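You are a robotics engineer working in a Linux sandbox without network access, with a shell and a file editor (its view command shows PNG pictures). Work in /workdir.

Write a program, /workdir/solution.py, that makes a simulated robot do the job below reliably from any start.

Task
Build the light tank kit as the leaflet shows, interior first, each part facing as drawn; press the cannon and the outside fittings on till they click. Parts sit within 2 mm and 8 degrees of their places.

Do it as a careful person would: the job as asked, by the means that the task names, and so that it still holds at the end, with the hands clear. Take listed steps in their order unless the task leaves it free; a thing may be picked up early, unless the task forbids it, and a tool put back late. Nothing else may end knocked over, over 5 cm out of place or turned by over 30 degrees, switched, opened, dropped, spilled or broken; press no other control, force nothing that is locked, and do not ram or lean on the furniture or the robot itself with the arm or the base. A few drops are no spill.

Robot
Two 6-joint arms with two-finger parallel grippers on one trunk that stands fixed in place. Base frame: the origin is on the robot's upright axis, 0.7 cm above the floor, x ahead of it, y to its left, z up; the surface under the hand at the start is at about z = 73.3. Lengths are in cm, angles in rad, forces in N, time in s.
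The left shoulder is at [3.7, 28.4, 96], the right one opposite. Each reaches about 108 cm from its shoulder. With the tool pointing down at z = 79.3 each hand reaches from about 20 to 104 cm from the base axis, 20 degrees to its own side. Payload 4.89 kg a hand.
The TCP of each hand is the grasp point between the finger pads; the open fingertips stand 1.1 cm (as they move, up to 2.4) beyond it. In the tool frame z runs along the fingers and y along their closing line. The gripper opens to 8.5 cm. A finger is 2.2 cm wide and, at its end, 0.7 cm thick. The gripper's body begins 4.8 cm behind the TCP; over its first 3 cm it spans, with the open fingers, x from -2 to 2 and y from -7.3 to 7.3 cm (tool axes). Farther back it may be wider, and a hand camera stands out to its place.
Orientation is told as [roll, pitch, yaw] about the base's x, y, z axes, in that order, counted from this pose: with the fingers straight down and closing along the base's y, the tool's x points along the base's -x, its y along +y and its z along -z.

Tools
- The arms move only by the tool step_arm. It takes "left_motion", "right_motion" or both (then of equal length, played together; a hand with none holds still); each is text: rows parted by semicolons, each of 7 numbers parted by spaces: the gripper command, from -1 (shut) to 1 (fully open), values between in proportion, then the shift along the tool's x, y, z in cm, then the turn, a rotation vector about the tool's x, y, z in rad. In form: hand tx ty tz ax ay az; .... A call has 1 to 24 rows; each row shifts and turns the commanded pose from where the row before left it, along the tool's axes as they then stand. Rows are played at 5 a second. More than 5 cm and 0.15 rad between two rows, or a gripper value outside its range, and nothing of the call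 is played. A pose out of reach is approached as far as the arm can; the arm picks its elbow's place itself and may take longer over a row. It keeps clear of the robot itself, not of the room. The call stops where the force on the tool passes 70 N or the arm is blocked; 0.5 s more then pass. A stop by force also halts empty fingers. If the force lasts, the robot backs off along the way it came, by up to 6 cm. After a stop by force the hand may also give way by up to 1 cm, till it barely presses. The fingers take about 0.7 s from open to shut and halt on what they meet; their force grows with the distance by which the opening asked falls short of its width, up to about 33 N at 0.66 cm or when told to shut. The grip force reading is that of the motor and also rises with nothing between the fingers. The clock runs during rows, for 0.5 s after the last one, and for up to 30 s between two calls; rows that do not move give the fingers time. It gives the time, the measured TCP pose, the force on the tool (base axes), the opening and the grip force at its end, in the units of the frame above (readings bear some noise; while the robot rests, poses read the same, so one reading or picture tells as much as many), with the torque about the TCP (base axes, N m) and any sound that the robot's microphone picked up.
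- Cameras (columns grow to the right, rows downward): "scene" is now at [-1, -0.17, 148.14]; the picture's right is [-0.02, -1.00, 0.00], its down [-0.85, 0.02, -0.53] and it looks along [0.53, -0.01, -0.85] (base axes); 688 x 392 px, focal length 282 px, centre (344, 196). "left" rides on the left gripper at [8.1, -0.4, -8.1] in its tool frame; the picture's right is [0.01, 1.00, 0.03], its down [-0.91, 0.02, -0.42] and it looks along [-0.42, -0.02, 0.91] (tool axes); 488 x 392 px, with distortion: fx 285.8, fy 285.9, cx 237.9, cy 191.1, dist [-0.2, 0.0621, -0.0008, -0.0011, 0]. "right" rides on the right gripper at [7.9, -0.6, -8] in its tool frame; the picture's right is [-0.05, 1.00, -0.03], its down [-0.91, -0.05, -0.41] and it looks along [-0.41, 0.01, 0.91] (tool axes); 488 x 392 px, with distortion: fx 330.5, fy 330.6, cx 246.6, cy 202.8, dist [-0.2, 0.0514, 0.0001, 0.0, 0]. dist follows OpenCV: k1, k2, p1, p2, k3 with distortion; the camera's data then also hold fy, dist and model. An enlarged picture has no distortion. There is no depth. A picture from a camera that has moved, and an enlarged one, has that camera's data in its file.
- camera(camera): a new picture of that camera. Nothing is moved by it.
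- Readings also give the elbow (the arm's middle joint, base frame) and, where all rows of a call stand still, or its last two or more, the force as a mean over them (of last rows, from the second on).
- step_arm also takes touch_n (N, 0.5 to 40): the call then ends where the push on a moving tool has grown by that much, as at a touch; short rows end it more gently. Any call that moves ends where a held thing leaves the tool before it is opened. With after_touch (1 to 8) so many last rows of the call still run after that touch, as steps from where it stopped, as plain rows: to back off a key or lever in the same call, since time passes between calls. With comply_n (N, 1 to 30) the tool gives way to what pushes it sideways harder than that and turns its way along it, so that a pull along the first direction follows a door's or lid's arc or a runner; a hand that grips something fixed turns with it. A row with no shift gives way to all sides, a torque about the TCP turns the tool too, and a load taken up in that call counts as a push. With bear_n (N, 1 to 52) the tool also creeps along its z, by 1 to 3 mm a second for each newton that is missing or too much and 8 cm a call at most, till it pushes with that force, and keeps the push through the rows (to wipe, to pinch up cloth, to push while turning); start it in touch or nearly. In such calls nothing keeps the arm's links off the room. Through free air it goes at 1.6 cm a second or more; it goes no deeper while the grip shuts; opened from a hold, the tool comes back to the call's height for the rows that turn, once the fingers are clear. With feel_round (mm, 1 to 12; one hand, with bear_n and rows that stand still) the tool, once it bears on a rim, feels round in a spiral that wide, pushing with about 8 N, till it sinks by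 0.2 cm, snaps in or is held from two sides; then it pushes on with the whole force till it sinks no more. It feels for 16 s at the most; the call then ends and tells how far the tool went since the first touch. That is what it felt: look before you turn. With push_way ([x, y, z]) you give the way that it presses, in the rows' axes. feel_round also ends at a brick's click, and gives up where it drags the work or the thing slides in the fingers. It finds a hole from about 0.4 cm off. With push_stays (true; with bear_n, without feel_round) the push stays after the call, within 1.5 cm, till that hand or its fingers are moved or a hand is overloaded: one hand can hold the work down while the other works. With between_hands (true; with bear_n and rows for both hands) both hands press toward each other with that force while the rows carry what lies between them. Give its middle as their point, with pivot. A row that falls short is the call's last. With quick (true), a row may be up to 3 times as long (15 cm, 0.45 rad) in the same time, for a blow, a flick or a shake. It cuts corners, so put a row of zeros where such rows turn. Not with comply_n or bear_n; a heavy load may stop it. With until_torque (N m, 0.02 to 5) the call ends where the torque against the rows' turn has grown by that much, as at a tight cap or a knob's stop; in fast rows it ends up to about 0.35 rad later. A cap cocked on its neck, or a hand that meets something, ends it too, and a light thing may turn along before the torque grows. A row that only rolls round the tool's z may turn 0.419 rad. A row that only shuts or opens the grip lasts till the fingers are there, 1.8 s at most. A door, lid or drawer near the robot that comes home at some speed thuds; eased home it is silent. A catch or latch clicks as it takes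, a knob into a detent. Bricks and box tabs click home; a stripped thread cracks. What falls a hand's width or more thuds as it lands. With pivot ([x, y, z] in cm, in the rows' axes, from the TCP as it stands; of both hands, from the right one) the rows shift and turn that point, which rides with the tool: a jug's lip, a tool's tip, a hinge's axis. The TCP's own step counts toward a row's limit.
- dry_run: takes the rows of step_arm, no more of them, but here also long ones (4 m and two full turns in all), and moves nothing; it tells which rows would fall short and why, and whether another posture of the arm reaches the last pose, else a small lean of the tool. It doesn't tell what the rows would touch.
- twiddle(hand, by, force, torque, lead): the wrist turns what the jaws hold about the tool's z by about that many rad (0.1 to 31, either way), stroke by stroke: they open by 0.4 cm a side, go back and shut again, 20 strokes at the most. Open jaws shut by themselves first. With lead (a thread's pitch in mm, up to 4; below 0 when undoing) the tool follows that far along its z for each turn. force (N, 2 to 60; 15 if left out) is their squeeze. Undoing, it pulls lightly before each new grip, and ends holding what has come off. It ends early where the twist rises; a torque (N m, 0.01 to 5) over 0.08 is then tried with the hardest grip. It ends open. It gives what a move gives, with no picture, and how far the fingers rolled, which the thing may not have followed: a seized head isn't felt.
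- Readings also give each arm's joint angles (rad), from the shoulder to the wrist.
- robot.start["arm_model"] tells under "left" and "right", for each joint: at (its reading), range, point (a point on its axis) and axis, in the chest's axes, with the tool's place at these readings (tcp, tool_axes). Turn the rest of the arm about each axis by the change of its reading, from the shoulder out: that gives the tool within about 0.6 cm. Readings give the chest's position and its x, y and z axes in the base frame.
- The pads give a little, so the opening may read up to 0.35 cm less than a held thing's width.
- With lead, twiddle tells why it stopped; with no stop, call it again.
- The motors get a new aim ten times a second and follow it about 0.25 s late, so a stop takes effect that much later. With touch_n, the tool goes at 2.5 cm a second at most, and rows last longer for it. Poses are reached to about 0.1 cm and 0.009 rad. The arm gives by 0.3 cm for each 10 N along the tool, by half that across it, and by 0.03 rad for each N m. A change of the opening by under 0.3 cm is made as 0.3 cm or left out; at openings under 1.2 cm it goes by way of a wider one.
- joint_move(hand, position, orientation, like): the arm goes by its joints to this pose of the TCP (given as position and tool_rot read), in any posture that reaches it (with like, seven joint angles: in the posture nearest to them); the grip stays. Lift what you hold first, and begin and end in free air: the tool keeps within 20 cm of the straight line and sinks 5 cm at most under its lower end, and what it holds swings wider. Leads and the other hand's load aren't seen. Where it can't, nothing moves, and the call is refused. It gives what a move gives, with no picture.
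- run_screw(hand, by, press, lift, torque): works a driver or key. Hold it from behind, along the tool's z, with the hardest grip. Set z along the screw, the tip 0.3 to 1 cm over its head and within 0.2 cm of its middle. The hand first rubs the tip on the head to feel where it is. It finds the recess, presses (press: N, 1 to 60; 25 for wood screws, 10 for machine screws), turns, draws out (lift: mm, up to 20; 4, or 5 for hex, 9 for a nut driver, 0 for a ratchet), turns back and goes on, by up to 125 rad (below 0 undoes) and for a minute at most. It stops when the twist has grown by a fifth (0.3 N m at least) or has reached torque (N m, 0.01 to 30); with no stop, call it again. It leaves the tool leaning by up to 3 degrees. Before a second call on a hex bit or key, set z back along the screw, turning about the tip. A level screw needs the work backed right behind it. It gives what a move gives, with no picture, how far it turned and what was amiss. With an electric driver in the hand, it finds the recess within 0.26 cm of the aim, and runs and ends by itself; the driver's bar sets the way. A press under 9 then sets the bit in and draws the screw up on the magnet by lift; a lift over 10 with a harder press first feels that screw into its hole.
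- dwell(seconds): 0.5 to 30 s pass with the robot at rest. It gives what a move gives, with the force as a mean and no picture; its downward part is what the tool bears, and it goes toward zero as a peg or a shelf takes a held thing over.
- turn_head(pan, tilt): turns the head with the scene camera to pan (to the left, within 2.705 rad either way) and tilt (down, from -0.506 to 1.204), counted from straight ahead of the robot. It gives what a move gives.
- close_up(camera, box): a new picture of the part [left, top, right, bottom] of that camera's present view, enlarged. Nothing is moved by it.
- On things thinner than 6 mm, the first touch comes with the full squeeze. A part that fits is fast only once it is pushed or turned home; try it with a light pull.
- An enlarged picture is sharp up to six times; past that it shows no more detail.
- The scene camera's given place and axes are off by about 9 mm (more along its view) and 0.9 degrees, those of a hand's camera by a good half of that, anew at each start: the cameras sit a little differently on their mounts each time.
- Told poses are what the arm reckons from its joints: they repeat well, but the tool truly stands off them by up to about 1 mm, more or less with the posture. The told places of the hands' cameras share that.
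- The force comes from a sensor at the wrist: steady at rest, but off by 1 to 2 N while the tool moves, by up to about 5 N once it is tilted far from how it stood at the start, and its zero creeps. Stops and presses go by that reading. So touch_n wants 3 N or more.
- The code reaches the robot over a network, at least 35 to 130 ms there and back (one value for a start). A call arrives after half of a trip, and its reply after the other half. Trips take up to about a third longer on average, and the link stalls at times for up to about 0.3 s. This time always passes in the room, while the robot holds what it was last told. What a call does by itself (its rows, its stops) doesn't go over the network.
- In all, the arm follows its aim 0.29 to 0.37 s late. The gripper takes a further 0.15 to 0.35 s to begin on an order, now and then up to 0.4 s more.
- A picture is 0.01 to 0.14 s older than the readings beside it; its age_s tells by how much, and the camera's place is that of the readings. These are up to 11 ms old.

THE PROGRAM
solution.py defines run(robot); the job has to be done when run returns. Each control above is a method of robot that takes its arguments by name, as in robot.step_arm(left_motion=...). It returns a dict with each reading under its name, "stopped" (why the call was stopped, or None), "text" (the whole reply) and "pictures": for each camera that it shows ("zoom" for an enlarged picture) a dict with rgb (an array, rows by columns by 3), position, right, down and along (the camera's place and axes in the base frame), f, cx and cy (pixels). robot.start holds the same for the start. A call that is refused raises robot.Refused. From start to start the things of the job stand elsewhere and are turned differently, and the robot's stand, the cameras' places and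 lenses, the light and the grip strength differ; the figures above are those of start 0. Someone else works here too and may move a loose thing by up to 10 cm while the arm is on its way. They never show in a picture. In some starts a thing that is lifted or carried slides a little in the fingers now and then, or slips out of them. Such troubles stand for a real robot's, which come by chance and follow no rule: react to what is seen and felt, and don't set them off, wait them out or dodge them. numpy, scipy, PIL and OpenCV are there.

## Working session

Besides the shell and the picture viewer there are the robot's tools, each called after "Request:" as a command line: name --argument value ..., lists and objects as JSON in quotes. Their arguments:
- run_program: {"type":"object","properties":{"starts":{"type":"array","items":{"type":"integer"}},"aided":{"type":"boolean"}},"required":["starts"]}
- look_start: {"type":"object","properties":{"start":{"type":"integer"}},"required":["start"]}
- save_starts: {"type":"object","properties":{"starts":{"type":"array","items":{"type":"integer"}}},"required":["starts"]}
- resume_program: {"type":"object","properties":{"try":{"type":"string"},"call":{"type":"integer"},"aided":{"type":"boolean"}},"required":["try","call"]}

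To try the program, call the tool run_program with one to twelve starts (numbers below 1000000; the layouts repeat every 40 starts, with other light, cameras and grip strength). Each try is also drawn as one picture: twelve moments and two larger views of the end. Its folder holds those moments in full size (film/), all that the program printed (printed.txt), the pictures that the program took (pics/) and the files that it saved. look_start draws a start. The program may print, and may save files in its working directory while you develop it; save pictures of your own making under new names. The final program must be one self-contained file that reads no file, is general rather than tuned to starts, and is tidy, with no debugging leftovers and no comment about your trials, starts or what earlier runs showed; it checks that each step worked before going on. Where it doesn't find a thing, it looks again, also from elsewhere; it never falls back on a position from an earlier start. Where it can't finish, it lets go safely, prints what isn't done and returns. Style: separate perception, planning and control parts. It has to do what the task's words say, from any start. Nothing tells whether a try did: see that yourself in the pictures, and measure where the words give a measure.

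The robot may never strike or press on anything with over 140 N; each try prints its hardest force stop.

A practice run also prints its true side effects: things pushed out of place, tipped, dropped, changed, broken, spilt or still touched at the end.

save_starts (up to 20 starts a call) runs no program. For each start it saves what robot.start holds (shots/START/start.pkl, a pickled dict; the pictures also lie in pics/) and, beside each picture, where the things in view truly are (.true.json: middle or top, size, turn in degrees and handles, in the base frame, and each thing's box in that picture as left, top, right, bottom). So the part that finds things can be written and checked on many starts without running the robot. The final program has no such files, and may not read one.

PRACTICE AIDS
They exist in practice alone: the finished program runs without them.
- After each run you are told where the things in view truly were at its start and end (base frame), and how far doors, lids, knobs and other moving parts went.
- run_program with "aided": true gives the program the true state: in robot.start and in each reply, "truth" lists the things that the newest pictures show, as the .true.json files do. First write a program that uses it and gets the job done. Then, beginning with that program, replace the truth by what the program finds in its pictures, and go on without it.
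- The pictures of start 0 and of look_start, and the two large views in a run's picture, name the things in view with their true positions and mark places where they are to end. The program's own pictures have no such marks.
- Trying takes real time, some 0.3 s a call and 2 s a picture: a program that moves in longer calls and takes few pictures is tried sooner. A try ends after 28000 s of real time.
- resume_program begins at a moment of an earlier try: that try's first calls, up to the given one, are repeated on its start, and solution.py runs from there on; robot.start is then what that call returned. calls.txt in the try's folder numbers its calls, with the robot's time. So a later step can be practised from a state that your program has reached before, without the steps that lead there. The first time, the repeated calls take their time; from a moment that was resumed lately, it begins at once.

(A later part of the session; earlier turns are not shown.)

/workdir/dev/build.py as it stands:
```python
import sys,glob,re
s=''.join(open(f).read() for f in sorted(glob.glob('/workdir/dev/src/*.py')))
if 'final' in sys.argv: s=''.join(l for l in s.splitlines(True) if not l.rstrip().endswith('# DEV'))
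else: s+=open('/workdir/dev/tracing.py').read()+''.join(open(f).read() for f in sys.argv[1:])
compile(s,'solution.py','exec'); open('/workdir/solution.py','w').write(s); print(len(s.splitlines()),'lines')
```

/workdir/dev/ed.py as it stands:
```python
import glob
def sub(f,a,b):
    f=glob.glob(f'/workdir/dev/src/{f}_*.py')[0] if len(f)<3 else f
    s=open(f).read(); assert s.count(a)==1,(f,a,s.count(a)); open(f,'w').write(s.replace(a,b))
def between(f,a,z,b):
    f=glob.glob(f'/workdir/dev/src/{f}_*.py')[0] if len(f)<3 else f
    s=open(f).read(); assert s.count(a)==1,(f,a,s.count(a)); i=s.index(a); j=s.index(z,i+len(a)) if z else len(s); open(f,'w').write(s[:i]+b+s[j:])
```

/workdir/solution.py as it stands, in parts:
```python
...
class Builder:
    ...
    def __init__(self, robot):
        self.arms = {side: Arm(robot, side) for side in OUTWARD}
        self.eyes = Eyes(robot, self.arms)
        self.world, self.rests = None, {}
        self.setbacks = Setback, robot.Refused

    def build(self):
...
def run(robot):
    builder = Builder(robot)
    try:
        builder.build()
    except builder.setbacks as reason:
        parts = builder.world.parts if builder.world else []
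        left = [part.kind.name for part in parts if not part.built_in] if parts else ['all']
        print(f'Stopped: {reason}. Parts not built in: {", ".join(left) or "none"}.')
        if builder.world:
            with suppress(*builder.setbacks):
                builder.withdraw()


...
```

```bash
cd /workdir/dev && cat src/k_control.py src/h_room.py; head -40 src/c_shapes.py
```

```text
# ======================================================================================
# Control: the arms and the cameras
# ======================================================================================

class Setback(Exception):
    """A step didn't work; the job may go on after a fresh look."""


class Arm:
    """One arm: its moves, its fingers and the part that they hold."""

    STILL = np.zeros(6)

    def __init__(self, robot, side):
        self.robot, self.side, self.reading = robot, side, robot.start
        self.asked_opening = WIDEST
        self.tip_error = np.eye(4)    # where the fingers truly are, from where they are told to be
        self.part = self.grasp = None
        self.clicked = False          # whether the part that it handled last is clicked home

    @property
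    def tool(self):
        rotation = Rotation.from_euler('xyz', self.reading[f'{self.side}_tool_rot']).as_matrix()
        return pose(rotation @ DOWN, self.reading[f'{self.side}_position']) @ self.tip_error

    @property
    def downward(self):
        return (-self.tool[2, :3]).tolist()

    @property
    def force(self):
        return np.array(self.reading[f'{self.side}_contact_force'])

    @property
    def opening(self):
        return float(np.clip(self.reading[f'{self.side}_opening'], 0, WIDEST))

    @property
    def load(self):
        return Body(self.part.shape, self.tool @ inverse(self.grasp.hold))

    @property
    def bodies(self):
        return arm_bodies(self.side, self.tool, self.opening)

    @property
    def outline(self):
        """Points of the fingers and their load, in the tool's frame."""
        points = gripper_points(round(self.opening, 1), round(self.asked_opening, 1))
        return np.vstack([points, apply(inverse(self.grasp.hold), self.part.shape.skeleton)]) if self.part else points

    def _play(self, steps, **options):
        """Plays shifts and turns as rows; tells whether they ran to their end."""
        command = 2 * self.asked_opening / WIDEST - 1
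        for first in range(0, len(steps), 24):
            rows = '; '.join(' '.join(f'{n:.4f}' for n in (command, *step)) for step in steps[first:first + 24])
            self.reading = self.robot.step_arm(**{f'{self.side}_motion': rows}, **options)
            for sound in re.findall('snap|click|pop', str(self.reading.get('heard'))):
                self.clicked = sound != 'pop'
            if self.reading['stopped']:
                return False
        return True

    def follow(self, tools, rests=2, **options):
        told = [tool @ inverse(self.tip_error) for tool in (self.tool, *tools)]
        changes = [inverse(before) @ after for before, after in zip(told, told[1:])]
        steps = [np.r_[change[:3, 3], turn_vector(change)] for change in changes]
        return self._play([step for step in steps if np.abs(step).max() > 1e-4] + [self.STILL] * rests, **options)

    def creep(self, *goals, stride=0.5, touch=6.0):
        """Moves straight through the goals till something is touched; tells whether nothing was."""
        return self.follow(glide_through(self.side, [self.tool, *goals], stride), touch_n=touch)

    def rise(self, height):
        self.follow(glide(self.side, self.tool, shift(Z * height) @ self.tool, 1.0))

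    def rest_lightly(self):
        """Lets the hand bear with next to no force on what it touches or presses."""
        self._play([self.STILL] * 5, bear_n=3, push_way=self.downward)

    def wipe(self, way):
        """Moves the hand a way over the table while it bears lightly on what it touches."""
        count = int(np.linalg.norm(way) / 0.5) + 1
        self._play([np.r_[way / count @ self.tool[:3, :3], 0, 0, 0]] * count, bear_n=4, push_way=self.downward)

    def press_down(self, aim, limit, depth):
        """Presses till a click, a force limit or a depth, and eases off.

        The hand gives way sideways, but keeps near its aim, so that it doesn't lever the part over.
        """
        def push(vector):
            return self._play([np.r_[vector @ self.tool[:3, :3], 0, 0, 0], self.STILL])

        start, given = self.tool, np.zeros(3)
        for _ in range(16):
            if self.clicked or self.force[2] > limit or (start - self.tool)[2, 3] > depth:
                break
            astray = (self.tool - aim)[:3, 3] * [1, 1, 0]
            aside = 0.013 * self.force * [1, 1, 0] - 0.6 * astray * (1 - 0.1 / max(np.linalg.norm(astray), 0.1))
            given += aside
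            if not push(aside - Z * np.clip((limit - self.force[2]) / 30, 0.1, 0.3)):
                return
        push((self.tool - start)[:3, 3] * [1, 1, 0] - given + Z * self.force[2] / 45)
        self.rest_lightly()

    def set_fingers(self, opening):
        self.asked_opening = min(opening, WIDEST)
        self._play([self.STILL] * 3)

    def check_grip(self):
        if abs(self.opening - self.grasp.width) > 0.35:
            self.set_fingers(0)
        if self.opening < 0.3:
            self.part.lost_at = self.load.middle
            self.let_go()
            raise Setback('it has slipped from the fingers')
        if abs(self.opening - self.grasp.width) > 0.35:
            self.grasp = Grasp(self.grasp.hold, self.opening)
            raise Setback('it has turned in the fingers')

    def let_go(self, opening=None):
        self.set_fingers(opening or self.opening + RELEASE)
        self.part = self.grasp = None


class Eyes:
    """The cameras, and what has been learnt about them."""

    ZOOM = 6

    def __init__(self, robot, arms):
        self.robot, self.arms, self.lenses = robot, arms, robot.start['pictures']
        self.mounts = {side: inverse(arm.tool) @ camera_frame(self.lenses[side]) for side, arm in arms.items()}
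        self.errors, self.greens = {}, {}

    def _enlarged(self, camera, low, high):
        size = np.array(self.lenses[camera]['rgb'].shape[1::-1])
        low = np.clip(np.floor(low), 0, size - 40).astype(int)
        high = np.clip(np.ceil(high), low + 40, size).astype(int)
        return self.robot.close_up(camera=camera, box=[*low.tolist(), *high.tolist()])['pictures']['zoom']

    def _view(self, camera, picture):
        blockers = self.arms[camera].bodies[:1] if camera in self.arms else \
            [TRUNK, *(body for arm in self.arms.values() for body in arm.bodies)]
        return View(picture, self.errors.get(camera), blockers, self.greens.get(camera))

    def from_hand(self, arm, point, radius):
        """A view from an arm's camera of what lies within a radius of a point."""
        lens = self.lenses[arm.side]
        local = apply(inverse(arm.tool @ self.mounts[arm.side]), point)
        flat = local[:2] / local[2]
        bent = np.polyval([*lens.get('dist', (0, 0))[1::-1], 1], flat @ flat)
        middle = flat * bent * lens['f'] + (lens['cx'], lens['cy'])
        half = max(radius / local[2] * lens['f'], 33) * np.array([1.24, 1])
        return self._view(arm.side, self._enlarged(arm.side, middle - half, middle + half))

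    def turn_head_to(self, point):
        sight = point - self.lenses['scene']['position']
        self.robot.turn_head(pan=float(heading(sight)), tilt=float(np.arctan2(-sight[2], np.hypot(*sight[:2]) + 5)))

    def from_head(self):
        return self._view('scene', self.robot.camera(camera='scene')['pictures']['scene'])

    def panorama(self, points):
        """The head's view round some points, pieced together from enlarged pictures."""
        picture = self.robot.camera(camera='scene')['pictures']['scene']
        wide = self._view('scene', picture)
        tile, pixels = wide.size // self.ZOOM, wide.project(points)
        low = np.maximum(pixels.min(0) - 10, 0).astype(int)
        high = np.minimum(pixels.max(0) + 10, wide.size).astype(int)
        rgb = cv2.resize(wide.rgb[low[1]:high[1], low[0]:high[0]], None, fx=self.ZOOM, fy=self.ZOOM)
        centre = (wide.centre + 0.5 - low) * self.ZOOM
        for cell in np.unique((pixels[wide.shows(pixels)] - low) // tile, axis=0):
            piece = self._view('scene', self._enlarged('scene', low + cell * tile - 1, low + (cell + 1) * tile + 1))
            factor = wide.focal * self.ZOOM / piece.focal
            placing = np.column_stack([factor * np.eye(2), centre - 0.5 - factor * piece.centre])
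            inside = cv2.warpAffine(np.ones(piece.size[::-1], np.float32), placing, rgb.shape[1::-1]) > 0.999
            colours = cv2.warpAffine(piece.rgb, placing, rgb.shape[1::-1])[inside]
            rgb[inside] = colours * rgb[inside].mean(0) / colours.mean(0)
        return self._view('scene', dict(picture, rgb=rgb, f=wide.focal * self.ZOOM, cx=centre[0], cy=centre[1]))


# ======================================================================================
# Perception: the work place
# ======================================================================================

TABLE_HEIGHT = 73.3    # a first guess, good to a centimetre or two


def sight_hull(view):
    """The hull's rough place in a wide view, or None."""
    finder = Finder(Shape(hull_solids()), [np.eye(3)], 2, 1.2)
    patches = [Patch(view, np.array([x, 0, TABLE_HEIGHT + 3.2]), (20, 45), finder.step) for x in (45, 80)]
    seen = best(seen for patch in patches for seen in finder.proposals(patch, 1))
    return seen.body if seen.likeness > 0.37 else None


def sight_tank(view, tank, extent, slack, others=()):
    """The tank as a close view shows it, within some extent of where it was thought to be."""
    finder = Finder(tank.shape, [np.eye(3)], 1, 0.8)
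    rough = [seen.body for seen in finder.proposals(Patch(view, tank.middle, (extent, extent), finder.step), 2)]
    rough += [body.moved(turned_about(body.pose[:3, 3], Z * np.pi)) for body in rough]
    return best(sighting(fit(body, [view], others, (1.5, 1.2, 0.9, 0.6, 0.3, 0.15, 0.08), slack), [view], others)
                for body in rough)


def agreeing_sights(views, hull):
    """For (camera, view) pairs, those that show the hull facing as most do, with it; the best first."""
    sights = sorted(((*sight_tank(view, hull, 6, LOOSE), camera, view) for camera, view in views), key=lambda s: -s[0])
    ahead = sum(likeness * body.pose[:3, 0] for likeness, body, _, _ in sights)
    return [(camera, view, body) for _, body, camera, view in sights
            if edge_share(body, [view]) > 0.45 and body.pose[:3, 0] @ unit(ahead) > 0.98]


def measure_hull(views, hull):
    """The hull, its size and the cameras' errors from (camera, view) pairs; None unless nearly all agree."""
    sights, size = agreeing_sights(views, hull), 1.0
    for reaches in ((0.8, 0.5, 0.3, 0.15, 0.08, 0.05), (0.3, 0.15, 0.08, 0.05), (0.1, 0.05)):
        if {sight[0] for sight in sights} != {camera for camera, _ in views}:
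            return None
        frame, factor, errors = calibrate(sights)
        hull, size = Body(hull.shape.scaled(factor), frame), size * factor
        for camera, view in views:
            view.frame = view.told @ errors[camera]
        sights = [(camera, view, fit(hull, [view], (), reaches, LOOSE)) for camera, view in views]
        sights = [(camera, view, body) for camera, view, body in sights if edge_share(body, [view]) > 0.5]
    measure_hull.seen = [(c[0], round(edge_share(hull, [v]), 2)) for c, v in views], len(sights)  # DEV
    return (hull, size, errors) if len(sights) >= len(views) - 2 else None


def sight_leaflet(view, hull):
    finder = Finder(Shape(leaflet_solids()), [np.eye(3)], 2, 2.0)
    patch = Patch(view, hull.middle + [26, 0, 11], (20, 30), finder.step)
    return best(sighting(fit(seen.body, [view], [hull], (3, 2, 1, 1), FLAT, 3), [view], [hull])
                for seen in finder.proposals(patch, 4)).body


def sight_tops(view, hull, leaflet):
    """The table and the board on it, from the steps in colour along lines out from the hull."""
    places = np.arange(-100, 100, 0.5)

    def from_above(frame):
        points = apply(frame, grid(places, places) @ [X, Y])
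        pixels = view.project(points)
        hidden = view.hidden(points.reshape(-1, 3), [hull, leaflet, TRUNK]).reshape(points.shape[:2])
        unseen = cv2.dilate(np.uint8(hidden | ~view.shows(pixels)), np.ones((9, 9)))
        return np.ma.array(sample(view.tones, pixels), mask=np.dstack([unseen] * 3))

    def steps(picture, axis, span, average=np.ma.median):
        band = np.compress((places > span[0]) & (places < span[1]), picture, 1 - axis)
        rises = np.roll(band, -1, axis) - np.roll(band, 1, axis)
        return np.ma.masked_where(rises.count(1 - axis) < 16, average(rises, 1 - axis)).filled(0)

    def paling(shades, span):
        """The steps from line to line in their palest stretches, which no part covers."""
        band = shades[:, (places > span[0]) & (places < span[1])]
        palest = np.sort(band.filled(0))[np.arange(len(band)), -1 - band.count(1) // 7]
        return np.gradient(np.ma.masked_where(band.count(1) < 16, palest ** 3)).filled(0)

    def peak(values, low, high):
        return places[np.argmax(np.where((places > low) & (places < high), values, -np.inf))]

    def squareness(frame):
        return np.square(steps(from_above(frame), 0, (-40, 40), np.ma.sum)[np.abs(places + 4) < 24]).sum()

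    frame = pose(turn(Z * heading(leaflet.pose[:3, 0] * np.sign(leaflet.pose[0, 0]))), hull.pose[:3, 3])
    for spread in (0.45, 0.05):
        frame = max((frame @ pose(turn(Z * angle)) for angle in np.linspace(-spread, spread, 15)), key=squareness)
    blue = from_above(frame)[..., 2]
    paler = paling(blue, (-35, 35))
    board_x = peak(paler, -30, -8), peak(-paler, 3, 22)
    paler = paling(blue.T, board_x)
    board_y = peak(paler, -52, -26), peak(-paler, 26, 52)
    board = Body(Shape([block('lining', board_x, board_y, (-BOARD_THICKNESS, 0))]), frame)
    frame = shift(-Z * BOARD_THICKNESS) @ frame
    picture = from_above(frame)
    picture = np.ma.array(tints(picture) * [3, 3, 1], mask=picture.mask)
    change = np.linalg.norm(steps(picture, 0, (board_y[0] - 8, board_y[1] + 8)), axis=1)
    table_x = peak(change, board_x[0] - 12, board_x[0] - 2.5), peak(change, board_x[1] + 28, board_x[1] + 58)
    change = np.linalg.norm(steps(picture, 1, (board_x[0], board_x[1] + 15)), axis=1)
    table_y = peak(change, board_y[0] - 35, board_y[0] - 5), peak(change, board_y[1] + 5, board_y[1] + 35)
    return Body(Shape([block('rust', table_x, table_y, (-4, 0))]), frame), board


def trimmed(board, view, others):
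    """The board with each of its sides moved onto its edge in a close view."""
    for reach in (0.7, 0.3):
        match = EdgeMatch(board, view, reach, others)
        sides = np.array([board.shape.low, board.shape.high])[:, :2]
        on_side = np.abs(apply(inverse(board.pose), match.points)[:, None, :2] - sides) < 0.01
        slopes = (on_side * (match.gradients @ board.pose[:3, :2])[:, None]).reshape(-1, 4)
        slopes = np.column_stack([slopes, match.motion_slopes(board.pose[:3, 3])[:, 2]])
        step = solve_edges([match], [slopes], np.diag([4, 4, 4, 4, 1e4]), np.zeros(5))
        top = block('lining', *(sides + step[:4].reshape(2, 2)).T, (-BOARD_THICKNESS, 0))
        board = Body(Shape([top]), board.pose @ pose(turn(Z * step[4])))
    return board


def sight_room(view, hull):
    leaflet = sight_leaflet(view, hull)
    return World(*sight_tops(view, hull, leaflet), leaflet, hull)


def table_patches(view, world):
    """Patches that cover as much of the table as the view shows, in rings round the camera."""
    patches = []
    for distance in np.arange(24.0, 140.0, 16.0):
        for angle in np.arange(-2.0, 2.0, 24 / (distance + 8)):
            spot = np.r_[view.eye[:2], world.level + 1] + distance * turn(Z * angle)[:, 0]
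            if world.table.is_near(spot, 8) and view.shows(view.project(spot), -12 * view.pixels_per_cm(spot)):
                patches.append(Patch(view, spot, (9.5, 12.5), PART_STEP))
    return patches


def holes(x, y):
    """The holes in a part's foot that take the pegs: one in the middle, or two on either side of it."""
    return [rod('track', 0.3, -0.005, 0, facets=12).at(*place) for place in {(x, y), (-x, -y)}]


def peg(x, y, z, paint='green'):
    return lathe(paint, [(0.25, 0), (0.25, 0.38), (0.1, 0.6)], facets=12).at(x, y, z)


def hull_solids():
    top, floor = 4.4, 1.69
    solids = [block('primer', 10.55, 3.54, (1.0, floor)),
              wedge('green', [(11.2, 1.0), (11.2, top), (12.38, 3.03)], 4.61)]
    for side in SIDES:
        solids += [block('green', (side * 10.55, side * 11.2), 4.61, (1.0, top)),
                   block('green', 10.55, (side * 3.54, side * 4.61), (1.0, top)),
                   block('lining', (side * 10.55, side * (10.55 - 0.005)), 3.54, (floor, top)),
                   block('lining', 10.55, (side * 3.54, side * (3.54 - 0.005)), (floor, top)),
                   block('green', 11.79, (side * 4.61, side * 6.8), (4.05, top)),
                   wedge('track', [(-8.8, 0), (8.8, 0), (11.6, 2.2), (11.4, 3.6), (-11.4, 3.6), (-11.6, 2.2)],
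                         (side * 4.8, side * 6.6))]
        solids += [peg(x, side * 4.1, top) for x in (-8.56, -3.21, 2.39, 8.3)]
        solids += [peg(x, side * 5.8, top) for x in (-8.91, -7.11, 1.09, 3.7)]
        solids += [peg(x, side * y, floor - 0.05, 'steel') for x, y in (
            (-9.3, 0.8), (-7.31, 1.2), (-3.71, 1.15), (1.49, 0.9), (5.49, 0.7), (8.68, 1.0))]
    return solids


def gearbox_solids():
    return [block('blue', 1.3, 1.7, (0, 2.02)), rod('blue', 1.2, -1.7, 1.7, Y).at(z=2.2), *holes(0, 1.0),
            *(rod('steel', 1.29, -0.08, 0.08, Y).at(y=y, z=2.2) for y in (-1.2, 0, 1.2))]


def seat_solids():
    return [block('iron', 1.2, 1.3, (0, 1.4)), *holes(0, 0.7),
            cushion('leather', (-0.67, 1.2), 1.2, (1.4, 2.1), 0.26),
            cushion('leather', (-1.2, -0.6), 1.2, (1.4, 3.7), 0.26)]


def shell_bin_solids():
```

```bash
cd /workdir/dev && cp -r src bak/src_h && cat > e23.py <<'EOF'
from ed import *
sub('l', """        self.setbacks = Setback, robot.Refused
""", """        # The last two arise where a picture shows too little to reckon with.
        self.setbacks = Setback, robot.Refused, ValueError, IndexError
""")
sub('l', """    except builder.setbacks as reason:
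        parts""", """    except Exception as reason:
        parts""")
EOF
python e23.py && python build.py final && python lint.py && grep -n "DEV\|truth\|open(" ../solution.py; tail -15 ../solution.py
```

```text
2667 lines
undefined set() blank3 0 2667
        arm.rise(4.0)
        return arm.clicked


def run(robot):
    builder = Builder(robot)
    try:
        builder.build()
    except Exception as reason:
        parts = builder.world.parts if builder.world else []
        left = [part.kind.name for part in parts if not part.built_in] if parts else ['all']
        print(f'Stopped: {reason}. Parts not built in: {", ".join(left) or "none"}.')
        if builder.world:
            with suppress(*builder.setbacks):
                builder.withdraw()
```

Request:
run_program --starts '[121,127,133,139,145,151,157]'

```text
start 121: the program ran to its end; ended at 1122 s after 505 calls; force stops 0; side effects: none; picture: runs/041_start121/film.png
truly, at the start (base frame, cm): tank lower hull middle [79.9, -3.1, 77.9], turned -89.0 degrees; model gearbox middle [86.4, 29.0, 77.2], turned -171.0 degrees; model seat middle [60.6, 15.5, 77.3], turned 88.0 degrees; shell bin middle [77.1, -32.9, 77.3], turned -61.0 degrees; model engine middle [90.1, -21.6, 77.2], turned -168.0 degrees; model radiator middle [78.2, -18.0, 77.2], turned -29.0 degrees; model fuel cell middle [91.7, -15.6, 77.2], turned -64.0 degrees; tank nose deck middle [86.4, -43.4, 76.3], turned -134.0 degrees; tank turret deck middle [77.3, 20.4, 76.7], turned 94.0 degrees; tank grille deck middle [73.3, 28.4, 76.4], turned 77.0 degrees; tank exhaust deck middle [80.9, -26.7, 76.8], turned -91.0 degrees; tank turret middle [66.1, -25.0, 77.1], turned 102.0 degrees; model cannon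 middle [68.6, 19.0, 76.4], turned -98.0 degrees; tank cupola middle [65.3, 31.1, 76.3], turned 121.0 degrees; model searchlight middle [97.1, -43.5, 75.3], turned -128.0 degrees; round tank hatch middle [87.0, 17.5, 76.1], turned 124.0 degrees
truly, at the end (base frame, cm): tank lower hull middle [79.9, -3.0, 77.9], turned -89.0 degrees; model gearbox middle [80.1, -11.2, 78.7], turned 91.0 degrees; model seat middle [80.1, -8.1, 78.9], turned -89.0 degrees; shell bin middle [80.0, -4.2, 78.8], turned 91.0 degrees; model engine middle [79.9, 0.9, 78.8], turned -89.0 degrees; model radiator middle [79.8, 4.3, 78.8], turned 91.0 degrees; model fuel cell middle [79.8, 6.3, 78.7], turned 91.0 degrees; tank nose deck middle [80.0, -10.8, 80.9], turned -89.0 degrees; tank turret deck middle [80.0, -5.1, 80.9], turned -89.0 degrees; tank grille deck middle [79.9, 0.4, 80.7], turned -89.0 degrees; tank exhaust deck middle [79.8, 5.6, 81.0], turned -89.0 degrees; tank turret middle [80.0, -6.1, 83.1], turned -89.0 degrees; model cannon middle [80.1, -12.6, 83.0], turned -89.0 degrees; tank cupola middle [80.8, -4.0, 84.9], turned 136.0 degrees; model searchlight middle [78.3, -6.3, 85.2], turned -89.0 degrees; round tank hatch middle [82.9, -11.2, 82.2], turned 102.0 degrees

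start 127: the program ran to its end; ended at 1189 s after 529 calls; force stops 0; side effects: none; picture: runs/041_start127/film.png
truly, at the start (base frame, cm): tank lower hull middle [50.4, 0.2, 77.5], turned -91.0 degrees; model gearbox middle [55.1, 27.3, 76.7], turned -19.0 degrees; model seat middle [31.5, 3.7, 76.9], turned 137.0 degrees; shell bin middle [47.7, -35.0, 76.8], turned 118.0 degrees; model engine middle [59.1, -25.0, 76.8], turned -67.0 degrees; model radiator middle [55.4, 31.2, 76.8], turned -104.0 degrees; model fuel cell middle [64.5, -44.0, 75.9], turned 94.0 degrees; tank nose deck middle [43.7, -49.5, 75.4], turned 6.0 degrees; tank turret deck middle [46.1, 27.6, 76.3], turned -89.0 degrees; tank grille deck middle [47.5, 20.7, 76.0], turned -88.0 degrees; tank exhaust deck middle [50.0, -25.0, 76.4], turned 100.0 degrees; tank turret middle [34.4, -27.2, 76.7], turned 11.0 degrees; model cannon middle [40.2, 17.7, 76.0], turned -94.0 degrees; tank cupola middle [32.7, 19.9, 75.9], turned 110.0 degrees; model searchlight middle [34.5, 25.7, 75.8], turned -148.0 degrees; round tank hatch middle [36.1, -37.7, 75.8], turned -167.0 degrees
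truly, at the end (base frame, cm): tank lower hull middle [50.2, 0.2, 77.5], turned -90.0 degrees; model gearbox middle [50.2, -7.5, 78.2], turned -90.0 degrees; model radiator middle [50.3, 7.3, 78.3], turned 90.0 degrees; tank nose deck middle [50.2, -7.2, 80.4], turned -90.0 degrees; tank turret deck middle [50.2, -1.8, 80.4], turned -90.0 degrees; tank grille deck middle [50.3, 3.4, 80.1], turned -90.0 degrees; tank exhaust deck middle [50.3, 8.4, 80.4], turned -90.0 degrees; tank turret middle [50.2, -2.8, 82.4], turned -90.0 degrees; model cannon middle [50.3, -9.0, 82.3], turned -90.0 degrees; tank cupola middle [51.1, -0.8, 84.2], turned 135.0 degrees; model searchlight middle [48.7, -2.9, 84.4], turned -91.0 degrees; round tank hatch middle [52.9, -7.6, 81.5], turned 155.0 degrees; model locker middle [44.9, -1.7, 80.0], turned -90.0 degrees; model fuel drum middle [44.9, 7.9, 80.4], turned 90.0 degrees; model locker middle [55.6, -1.7, 80.0], turned -90.0 degrees; model fuel drum middle [55.6, 7.9, 80.4], turned 90.0 degrees

start 133: the program ran to its end; ended at 1226 s after 563 calls; force stops 0; side effects: none; picture: runs/041_start133/film.png
truly, at the start (base frame, cm): tank lower hull middle [75.6, 1.6, 77.7], turned -90.0 degrees; model gearbox middle [82.9, 29.8, 76.9], turned 137.0 degrees; model seat middle [54.2, 31.1, 76.6], turned 50.0 degrees; shell bin middle [88.8, -32.2, 77.0], turned -155.0 degrees; model engine middle [86.5, -21.3, 76.9], turned 137.0 degrees; model radiator middle [65.3, 5.3, 76.9], turned -174.0 degrees; model fuel cell middle [79.5, 37.2, 76.9], turned 75.0 degrees; tank nose deck middle [79.9, -37.5, 76.1], turned 84.0 degrees; tank turret deck middle [61.9, -26.9, 76.3], turned 64.0 degrees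; tank grille deck middle [71.6, 33.9, 76.0], turned -100.0 degrees; tank exhaust deck middle [72.1, 23.8, 76.4], turned -86.0 degrees; tank turret middle [74.5, -20.5, 76.8], turned -174.0 degrees; model cannon middle [63.0, 23.4, 76.0], turned 91.0 degrees; tank cupola middle [55.7, 18.7, 75.7], turned -179.0 degrees; model searchlight middle [71.7, -44.2, 75.3], turned -178.0 degrees; round tank hatch middle [76.0, 18.2, 75.8], turned -54.0 degrees
truly, at the end (base frame, cm): tank lower hull middle [75.6, 1.6, 77.7], turned -90.0 degrees; model gearbox middle [75.5, -7.2, 78.5], turned 89.0 degrees; model seat middle [75.5, -3.8, 78.7], turned -91.0 degrees; shell bin middle [75.6, 0.3, 78.6], turned -91.0 degrees; model engine middle [75.6, 5.8, 78.6], turned -90.0 degrees; model radiator middle [75.6, 9.6, 78.6], turned 89.0 degrees; model fuel cell middle [75.7, 11.6, 78.5], turned -90.0 degrees; tank nose deck middle [75.5, -6.8, 80.9], turned -91.0 degrees; tank turret deck middle [75.5, -0.6, 80.9], turned -90.0 degrees; tank grille deck middle [75.6, 5.2, 80.6], turned -90.0 degrees; tank exhaust deck middle [75.6, 10.8, 81.0], turned -91.0 degrees; tank turret middle [75.5, -1.7, 83.3], turned -91.0 degrees; model cannon middle [75.4, -8.7, 83.1], turned -91.0 degrees; tank cupola middle [76.5, 0.5, 85.2], turned 180.0 degrees; model searchlight middle [73.7, -1.9, 85.5], turned -91.0 degrees; round tank hatch middle [78.5, -7.3, 82.2], turned -22.0 degrees
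hull: the right arm has no clear way

start 139: the program ran to its end; ended at 1118 s after 517 calls; force stops 0; side effects: none; picture: runs/041_start139/film.png
truly, at the start (base frame, cm): tank lower hull middle [63.0, 1.1, 77.5], turned -82.0 degrees; model gearbox middle [73.5, 26.5, 76.7], turned -27.0 degrees; model seat middle [52.8, 3.0, 76.8], turned 93.0 degrees; shell bin middle [72.0, -26.9, 76.8], turned 163.0 degrees; model engine middle [62.2, -47.9, 75.9], turned -90.0 degrees; model radiator middle [70.4, 32.4, 76.7], turned -48.0 degrees; model fuel cell middle [46.2, 7.8, 76.7], turned 58.0 degrees; tank nose deck middle [60.1, -32.8, 76.2], turned -8.0 degrees; tank turret deck middle [61.0, 30.3, 76.2], turned -82.0 degrees; tank grille deck middle [62.3, 21.5, 75.9], turned 103.0 degrees; tank exhaust deck middle [50.9, -25.0, 76.3], turned 5.0 degrees; tank turret middle [64.0, -23.0, 76.6], turned -20.0 degrees; model cannon middle [54.0, 22.2, 75.9], turned -85.0 degrees; tank cupola middle [49.9, 34.4, 75.8], turned 41.0 degrees; model searchlight middle [47.5, 29.5, 75.7], turned 73.0 degrees; round tank hatch middle [72.6, -35.4, 75.6], turned -90.0 degrees
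truly, at the end (base frame, cm): tank lower hull middle [63.0, 1.1, 77.5], turned -82.0 degrees; model gearbox middle [64.1, -7.2, 78.3], turned -83.0 degrees; model seat middle [63.7, -4.0, 78.4], turned -81.0 degrees; model radiator middle [62.0, 8.6, 78.3], turned -82.0 degrees; model fuel cell middle [61.7, 10.6, 78.3], turned -82.0 degrees; tank nose deck middle [64.0, -6.8, 80.6], turned -82.0 degrees; tank turret deck middle [63.2, -1.0, 80.6], turned -82.0 degrees; tank grille deck middle [62.5, 4.6, 80.3], turned -82.0 degrees; tank exhaust deck middle [61.8, 9.9, 80.7], turned -82.0 degrees; tank turret middle [63.4, -2.0, 82.8], turned -82.0 degrees; model cannon middle [64.3, -8.7, 82.7], turned -82.0 degrees; tank cupola middle [64.0, 0.2, 84.7], turned 53.0 degrees; model searchlight middle [61.7, -2.4, 85.0], turned -83.0 degrees; round tank hatch middle [67.0, -6.9, 81.9], turned -80.0 degrees; model locker middle [69.0, -0.2, 80.2], turned -82.0 degrees; model fuel drum middle [67.6, 10.1, 80.7], turned -83.0 degrees

start 145: the program ran to its end; ended at 1316 s after 585 calls; force stops 0; side effects: none; picture: runs/041_start145/film.png
truly, at the start (base frame, cm): tank lower hull middle [72.8, 4.3, 77.5], turned -89.0 degrees; model gearbox middle [78.6, 30.4, 76.7], turned -150.0 degrees; model seat middle [55.0, 5.7, 76.9], turned 81.0 degrees; shell bin middle [84.3, -19.7, 76.8], turned 37.0 degrees; model engine middle [87.4, -40.5, 75.9], turned -131.0 degrees; model radiator middle [78.2, 39.1, 76.8], turned -54.0 degrees; model fuel cell middle [56.1, -16.7, 76.7], turned 52.0 degrees; tank nose deck middle [63.5, -21.5, 76.2], turned -5.0 degrees; tank turret deck middle [71.9, -43.6, 75.4], turned -88.0 degrees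; tank grille deck middle [70.2, 24.3, 75.9], turned 71.0 degrees; tank exhaust deck middle [69.8, 33.8, 76.3], turned 99.0 degrees; tank turret middle [72.3, -25.2, 76.7], turned -40.0 degrees; model cannon middle [61.1, 21.1, 75.9], turned -77.0 degrees; tank cupola middle [54.5, 27.2, 75.8], turned -110.0 degrees; model searchlight middle [61.3, -37.6, 74.8], turned 16.0 degrees; round tank hatch middle [79.0, 19.4, 75.7], turned -175.0 degrees
truly, at the end (base frame, cm): tank lower hull middle [72.7, 4.3, 77.5], turned -89.0 degrees; model gearbox middle [72.9, -4.2, 78.3], turned 91.0 degrees; model seat middle [72.8, -0.9, 78.5], turned -88.0 degrees; shell bin middle [72.8, 3.1, 78.4], turned 91.0 degrees; model radiator middle [72.5, 12.1, 78.4], turned -89.0 degrees; tank nose deck middle [72.8, -3.8, 80.7], turned -89.0 degrees; tank turret deck middle [72.8, 2.2, 80.7], turned -89.0 degrees; tank grille deck middle [72.6, 7.9, 80.4], turned -89.0 degrees; tank exhaust deck middle [72.5, 13.3, 80.8], turned -89.0 degrees; tank turret middle [72.8, 1.1, 83.0], turned -89.0 degrees; model cannon middle [72.9, -5.7, 82.8], turned -89.0 degrees; tank cupola middle [73.7, 3.3, 84.8], turned -89.0 degrees; model searchlight middle [71.1, 0.9, 85.1], turned -88.0 degrees; round tank hatch middle [75.8, -4.2, 82.0], turned -115.0 degrees; model locker middle [66.9, 2.1, 80.3], turned -89.0 degrees; model fuel drum middle [66.6, 12.6, 80.7], turned 91.0 degrees

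start 151: the program ran to its end; ended at 1568 s after 717 calls; force stops 0; side effects: none; picture: runs/041_start151/film.png
truly, at the start (base frame, cm): tank lower hull middle [80.5, -3.2, 78.0], turned -83.0 degrees; model gearbox middle [89.1, 24.0, 77.1], turned -113.0 degrees; model seat middle [62.6, 29.9, 77.3], turned 142.0 degrees; shell bin middle [80.3, -27.8, 77.2], turned 54.0 degrees; model engine middle [87.5, -40.9, 77.2], turned -169.0 degrees; model radiator middle [86.4, 31.6, 77.2], turned 38.0 degrees; model fuel cell middle [68.9, 2.2, 77.1], turned -10.0 degrees; tank nose deck middle [77.7, -34.5, 76.6], turned 80.0 degrees; tank turret deck middle [84.3, -50.6, 75.7], turned 39.0 degrees; tank grille deck middle [78.3, 26.9, 76.3], turned 89.0 degrees; tank exhaust deck middle [78.1, 18.7, 76.7], turned 90.0 degrees; tank turret middle [63.3, -30.0, 77.1], turned 126.0 degrees; model cannon middle [69.2, 17.3, 76.3], turned -101.0 degrees; tank cupola middle [63.6, 19.9, 76.2], turned -162.0 degrees; model searchlight middle [68.6, -47.9, 75.6], turned -132.0 degrees; round tank hatch middle [91.6, 28.0, 76.0], turned -42.0 degrees
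truly, at the end (base frame, cm): tank lower hull middle [80.6, -3.2, 78.0], turned -83.0 degrees; model gearbox middle [81.6, -12.0, 78.8], turned 97.0 degrees; model seat middle [81.2, -8.6, 79.0], turned -83.0 degrees; shell bin middle [80.7, -4.5, 78.9], turned 96.0 degrees; model engine middle [80.1, 1.0, 78.9], turned -84.0 degrees; model radiator middle [79.7, 4.7, 78.9], turned -84.0 degrees; model fuel cell middle [79.4, 6.8, 78.8], turned -83.0 degrees; tank nose deck middle [81.5, -11.6, 81.3], turned -84.0 degrees; tank turret deck middle [80.8, -5.4, 81.3], turned -83.0 degrees; tank grille deck middle [80.2, 0.5, 80.9], turned -84.0 degrees; tank exhaust deck middle [79.5, 6.0, 81.3], turned -83.0 degrees; tank turret middle [81.0, -6.5, 83.6], turned -83.0 degrees; model cannon middle [81.8, -13.6, 83.5], turned -84.0 degrees; tank cupola middle [81.7, -4.1, 85.6], turned -130.0 degrees; model searchlight middle [79.2, -6.9, 85.9], turned -84.0 degrees; round tank hatch middle [84.6, -11.8, 82.6], turned -88.0 degrees
grille deck: it meets something over its seat
grille deck: it meets something over its seat
grille deck: it meets something over its seat
grille deck: it meets something over its seat

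start 157: the program ran to its end; ended at 1163 s after 530 calls; force stops 0; side effects: none; picture: runs/041_start157/film.png
truly, at the start (base frame, cm): tank lower hull middle [66.2, 4.7, 78.2], turned -72.0 degrees; model gearbox middle [72.8, 32.4, 77.5], turned 162.0 degrees; model seat middle [46.8, 30.2, 77.6], turned 142.0 degrees; shell bin middle [80.4, -39.4, 76.7], turned -148.0 degrees; model engine middle [70.6, -37.3, 77.0], turned 15.0 degrees; model radiator middle [78.2, -8.9, 77.5], turned -22.0 degrees; model fuel cell middle [69.5, 39.2, 77.5], turned -85.0 degrees; tank nose deck middle [60.6, -39.0, 76.6], turned 7.0 degrees; tank turret deck middle [54.1, -15.4, 77.0], turned -104.0 degrees; tank grille deck middle [62.0, 26.4, 76.7], turned -114.0 degrees; tank exhaust deck middle [62.3, 35.0, 77.0], turned -90.0 degrees; tank turret middle [76.0, -19.1, 77.4], turned -109.0 degrees; model cannon middle [54.7, 22.8, 76.7], turned 159.0 degrees; tank cupola middle [50.3, 16.9, 76.6], turned -133.0 degrees; model searchlight middle [56.3, -37.4, 76.1], turned 41.0 degrees; round tank hatch middle [54.6, 10.5, 76.4], turned 156.0 degrees
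truly, at the end (base frame, cm): tank lower hull middle [66.1, 4.7, 78.2], turned -72.0 degrees; model gearbox middle [68.7, -3.1, 79.0], turned 108.0 degrees; model seat middle [67.7, -0.1, 79.2], turned -72.0 degrees; model radiator middle [63.8, 11.8, 79.1], turned -72.0 degrees; model fuel cell middle [63.2, 13.6, 79.0], turned 109.0 degrees; tank nose deck middle [68.6, -2.7, 81.3], turned -72.0 degrees; tank turret deck middle [66.8, 2.8, 81.3], turned -72.0 degrees; tank grille deck middle [65.1, 8.0, 81.0], turned -72.0 degrees; tank exhaust deck middle [63.5, 12.9, 81.3], turned -72.0 degrees; tank turret middle [67.2, 1.8, 83.4], turned -72.0 degrees; model cannon middle [69.2, -4.5, 83.3], turned -72.0 degrees; tank cupola middle [67.3, 4.0, 85.3], turned -116.0 degrees; model searchlight middle [65.6, 1.1, 85.5], turned -72.0 degrees; round tank hatch middle [71.4, -2.3, 82.5], turned 133.0 degrees; model locker middle [61.4, 1.0, 80.9], turned 109.0 degrees; model fuel drum middle [58.2, 10.6, 81.3], turned 108.0 degrees
```

```bash
cd /workdir; ls runs/041_start151 runs/041_start151/film; ls runs/041_start151/pics | wc -l; ls runs/041_start151/pics | tail -5; cat runs/041_start151/printed.txt | cut -c1-300; du -sh runs; df -h . | tail -1
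```

```text
runs/041_start151:
calls.txt
film
film.png
pics
printed.txt
solution.py

runs/041_start151/film:
00_0s.png
01_50s.png
02_93s.png
03_172s.png
04_281s.png
05_395s.png
06_609s.png
07_751s.png
08_883s.png
09_1088s.png
10_1273s.png
11_1568s.png
466
752_zoom.png
768_zoom.json
768_zoom.png
770_zoom.json
770_zoom.png
grille deck: it meets something over its seat
grille deck: it meets something over its seat
grille deck: it meets something over its seat
grille deck: it meets something over its seat
6.1G	runs
/dev/vda        252G  7.8G   74G  10% /
```

View /workdir/runs/041_start151/film.png

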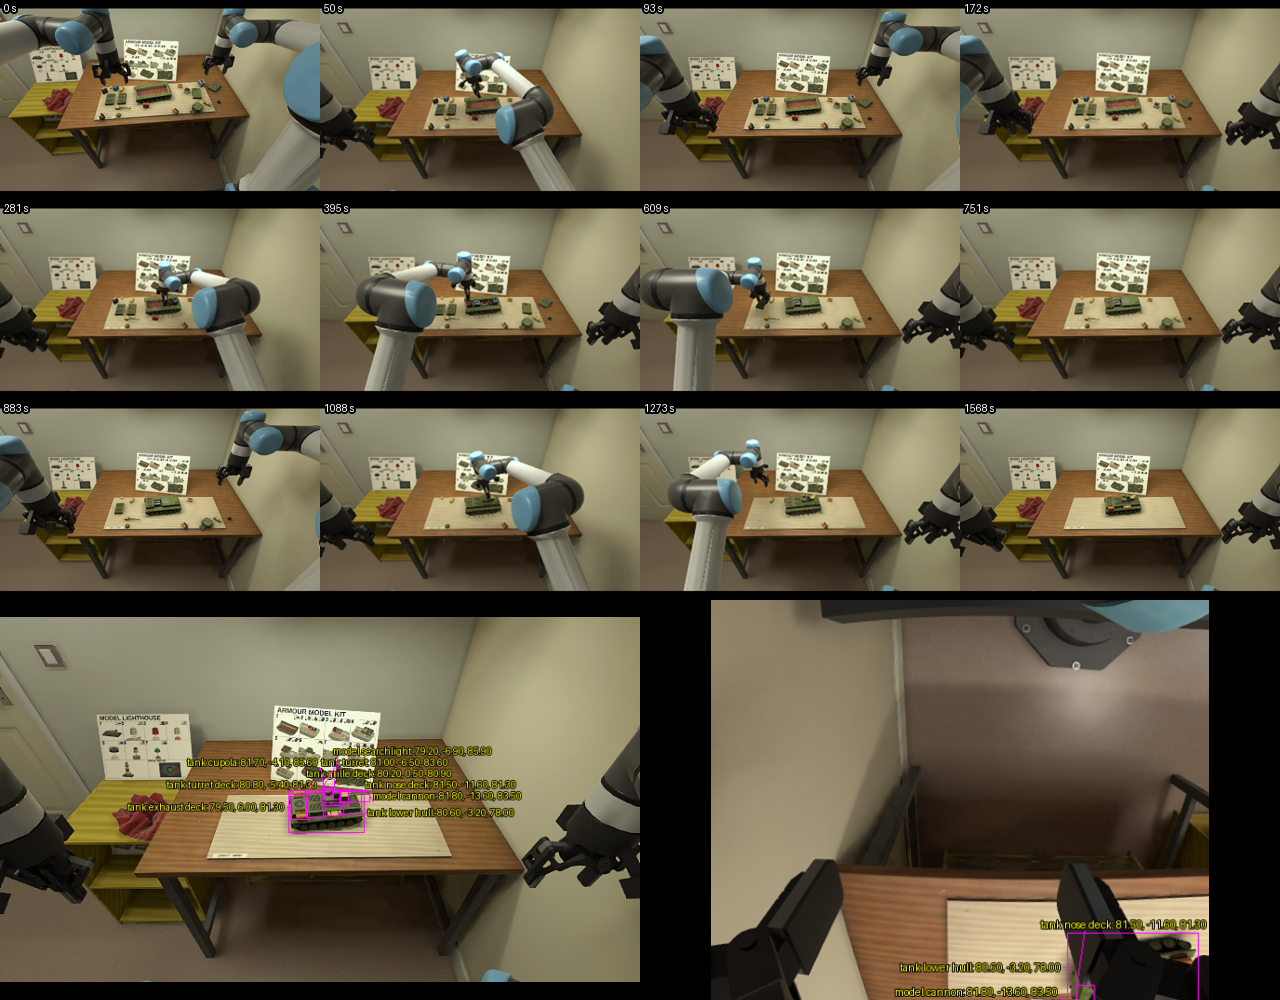

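```bash
cd /workdir; ls -ld --time-style=full-iso runs/040_* runs/041_* solution.py; ls -l --time-style=full-iso runs/041_start151 runs/041_start121 | cut -c20-; ls -l --time-style=full-iso runs/041_start151/pics | awk 'NR%40==2{print $6,$7,$9}'; uptime
```

```text
drwxr-xr-x 4 agent agent   4096 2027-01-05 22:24:17.965532064 +0000 runs/040_start104
drwxr-xr-x 4 agent agent   4096 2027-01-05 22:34:48.029555093 +0000 runs/040_start105
drwxr-xr-x 4 agent agent   4096 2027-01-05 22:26:06.109536017 +0000 runs/040_start106
drwxr-xr-x 4 agent agent   4096 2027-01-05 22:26:57.265537887 +0000 runs/040_start110
drwxr-xr-x 4 agent agent   4096 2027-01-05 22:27:45.797539660 +0000 runs/040_start85
drwxr-xr-x 4 agent agent   4096 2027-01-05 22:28:18.357540851 +0000 runs/040_start86
drwxr-xr-x 4 agent agent   4096 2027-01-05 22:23:26.085530168 +0000 runs/040_start87
drwxr-xr-x 4 agent agent   4096 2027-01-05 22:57:29.789604864 +0000 runs/041_start121
drwxr-xr-x 4 agent agent   4096 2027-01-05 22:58:26.177606925 +0000 runs/041_start127
drwxr-xr-x 4 agent agent   4096 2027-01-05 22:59:40.061609625 +0000 runs/041_start133
drwxr-xr-x 4 agent agent   4096 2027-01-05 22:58:37.549607341 +0000 runs/041_start139
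drwxr-xr-x 4 agent agent   4096 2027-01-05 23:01:25.837613491 +0000 runs/041_start145
drwxr-xr-x 4 agent agent   4096 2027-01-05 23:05:52.445623236 +0000 runs/041_start151
drwxr-xr-x 4 agent agent   4096 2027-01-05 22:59:26.349609124 +0000 runs/041_start157
-rw-r--r-- 1 agent agent 132279 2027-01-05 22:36:59.665425635 +0000 solution.py


agent   10499 1970-01-01 00:00:00.000000000 +0000 calls.txt
agent    4096 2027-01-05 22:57:29.749604862 +0000 film
agent 1384198 1970-01-01 00:00:00.000000000 +0000 film.png
agent   12288 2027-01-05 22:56:56.717449885 +0000 pics
agent       0 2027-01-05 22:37:49.434948908 +0000 printed.txt
agent  132279 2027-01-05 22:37:49.169883344 +0000 solution.py



agent   15168 1970-01-01 00:00:00.000000000 +0000 calls.txt
agent    4096 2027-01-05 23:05:52.401623234 +0000 film
agent 1362985 1970-01-01 00:00:00.000000000 +0000 film.png
agent   20480 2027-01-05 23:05:13.102433178 +0000 pics
agent     184 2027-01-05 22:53:14.322120611 +0000 printed.txt
agent  132279 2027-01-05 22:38:33.887249099 +0000 solution.py
1970-01-01 00:00:00.000000000 000_left.json
1970-01-01 00:00:00.000000000 052_scene.json
1970-01-01 00:00:00.000000000 112_zoom.json
1970-01-01 00:00:00.000000000 180_zoom.json
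1970-01-01 00:00:00.000000000 250_zoom.json
1970-01-01 00:00:00.000000000 314_zoom.json
1970-01-01 00:00:00.000000000 357_zoom.json
1970-01-01 00:00:00.000000000 406_zoom.json
1970-01-01 00:00:00.000000000 457_zoom.json
1970-01-01 00:00:00.000000000 529_zoom.json
1970-01-01 00:00:00.000000000 612_zoom.json
1970-01-01 00:00:00.000000000 710_zoom.json
 05:23:23 up 1 day,  7:45,  0 users,  load average: 0.00, 0.00, 0.00
```

```bash
cd /workdir && head -5 runs/041_start151/calls.txt | cut -c1-250; awk '{print}' runs/041_start151/calls.txt | sed -n '285,330p' | cut -c1-160
```

```text
1 1.3 s step_arm
2 3.4 s step_arm
3 3.5 s camera
4 9.2 s turn_head
5 12.3 s step_arm
285 652.0 s step_arm
286 657.2 s step_arm
287 657.2 s close_up
288 659.4 s step_arm
289 659.4 s close_up
290 666.7 s step_arm
291 671.4 s step_arm
292 671.5 s close_up
293 674.8 s step_arm
294 677.2 s step_arm
295 682.7 s step_arm
296 684.6 s step_arm
297 684.7 s close_up
298 687.1 s step_arm
299 687.2 s close_up
300 689.6 s step_arm
301 695.4 s step_arm
302 697.1 s step_arm
303 701.1 s step_arm
304 702.9 s step_arm
305 704.6 s step_arm
306 709.4 s step_arm
307 712.4 s step_arm
308 712.4 s camera
309 712.5 s close_up
310 712.6 s close_up
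311 712.7 s close_up
312 712.8 s close_up
313 712.9 s close_up
314 713.0 s close_up
315 713.1 s close_up
316 713.2 s close_up
317 723.7 s step_arm
318 728.6 s step_arm
319 728.7 s close_up
320 730.8 s step_arm
321 730.9 s close_up
322 736.8 s step_arm
323 742.0 s step_arm
324 742.0 s close_up
325 744.1 s step_arm
326 744.2 s close_up
327 751.5 s step_arm
328 756.2 s step_arm
329 756.2 s close_up
330 759.6 s step_arm
```

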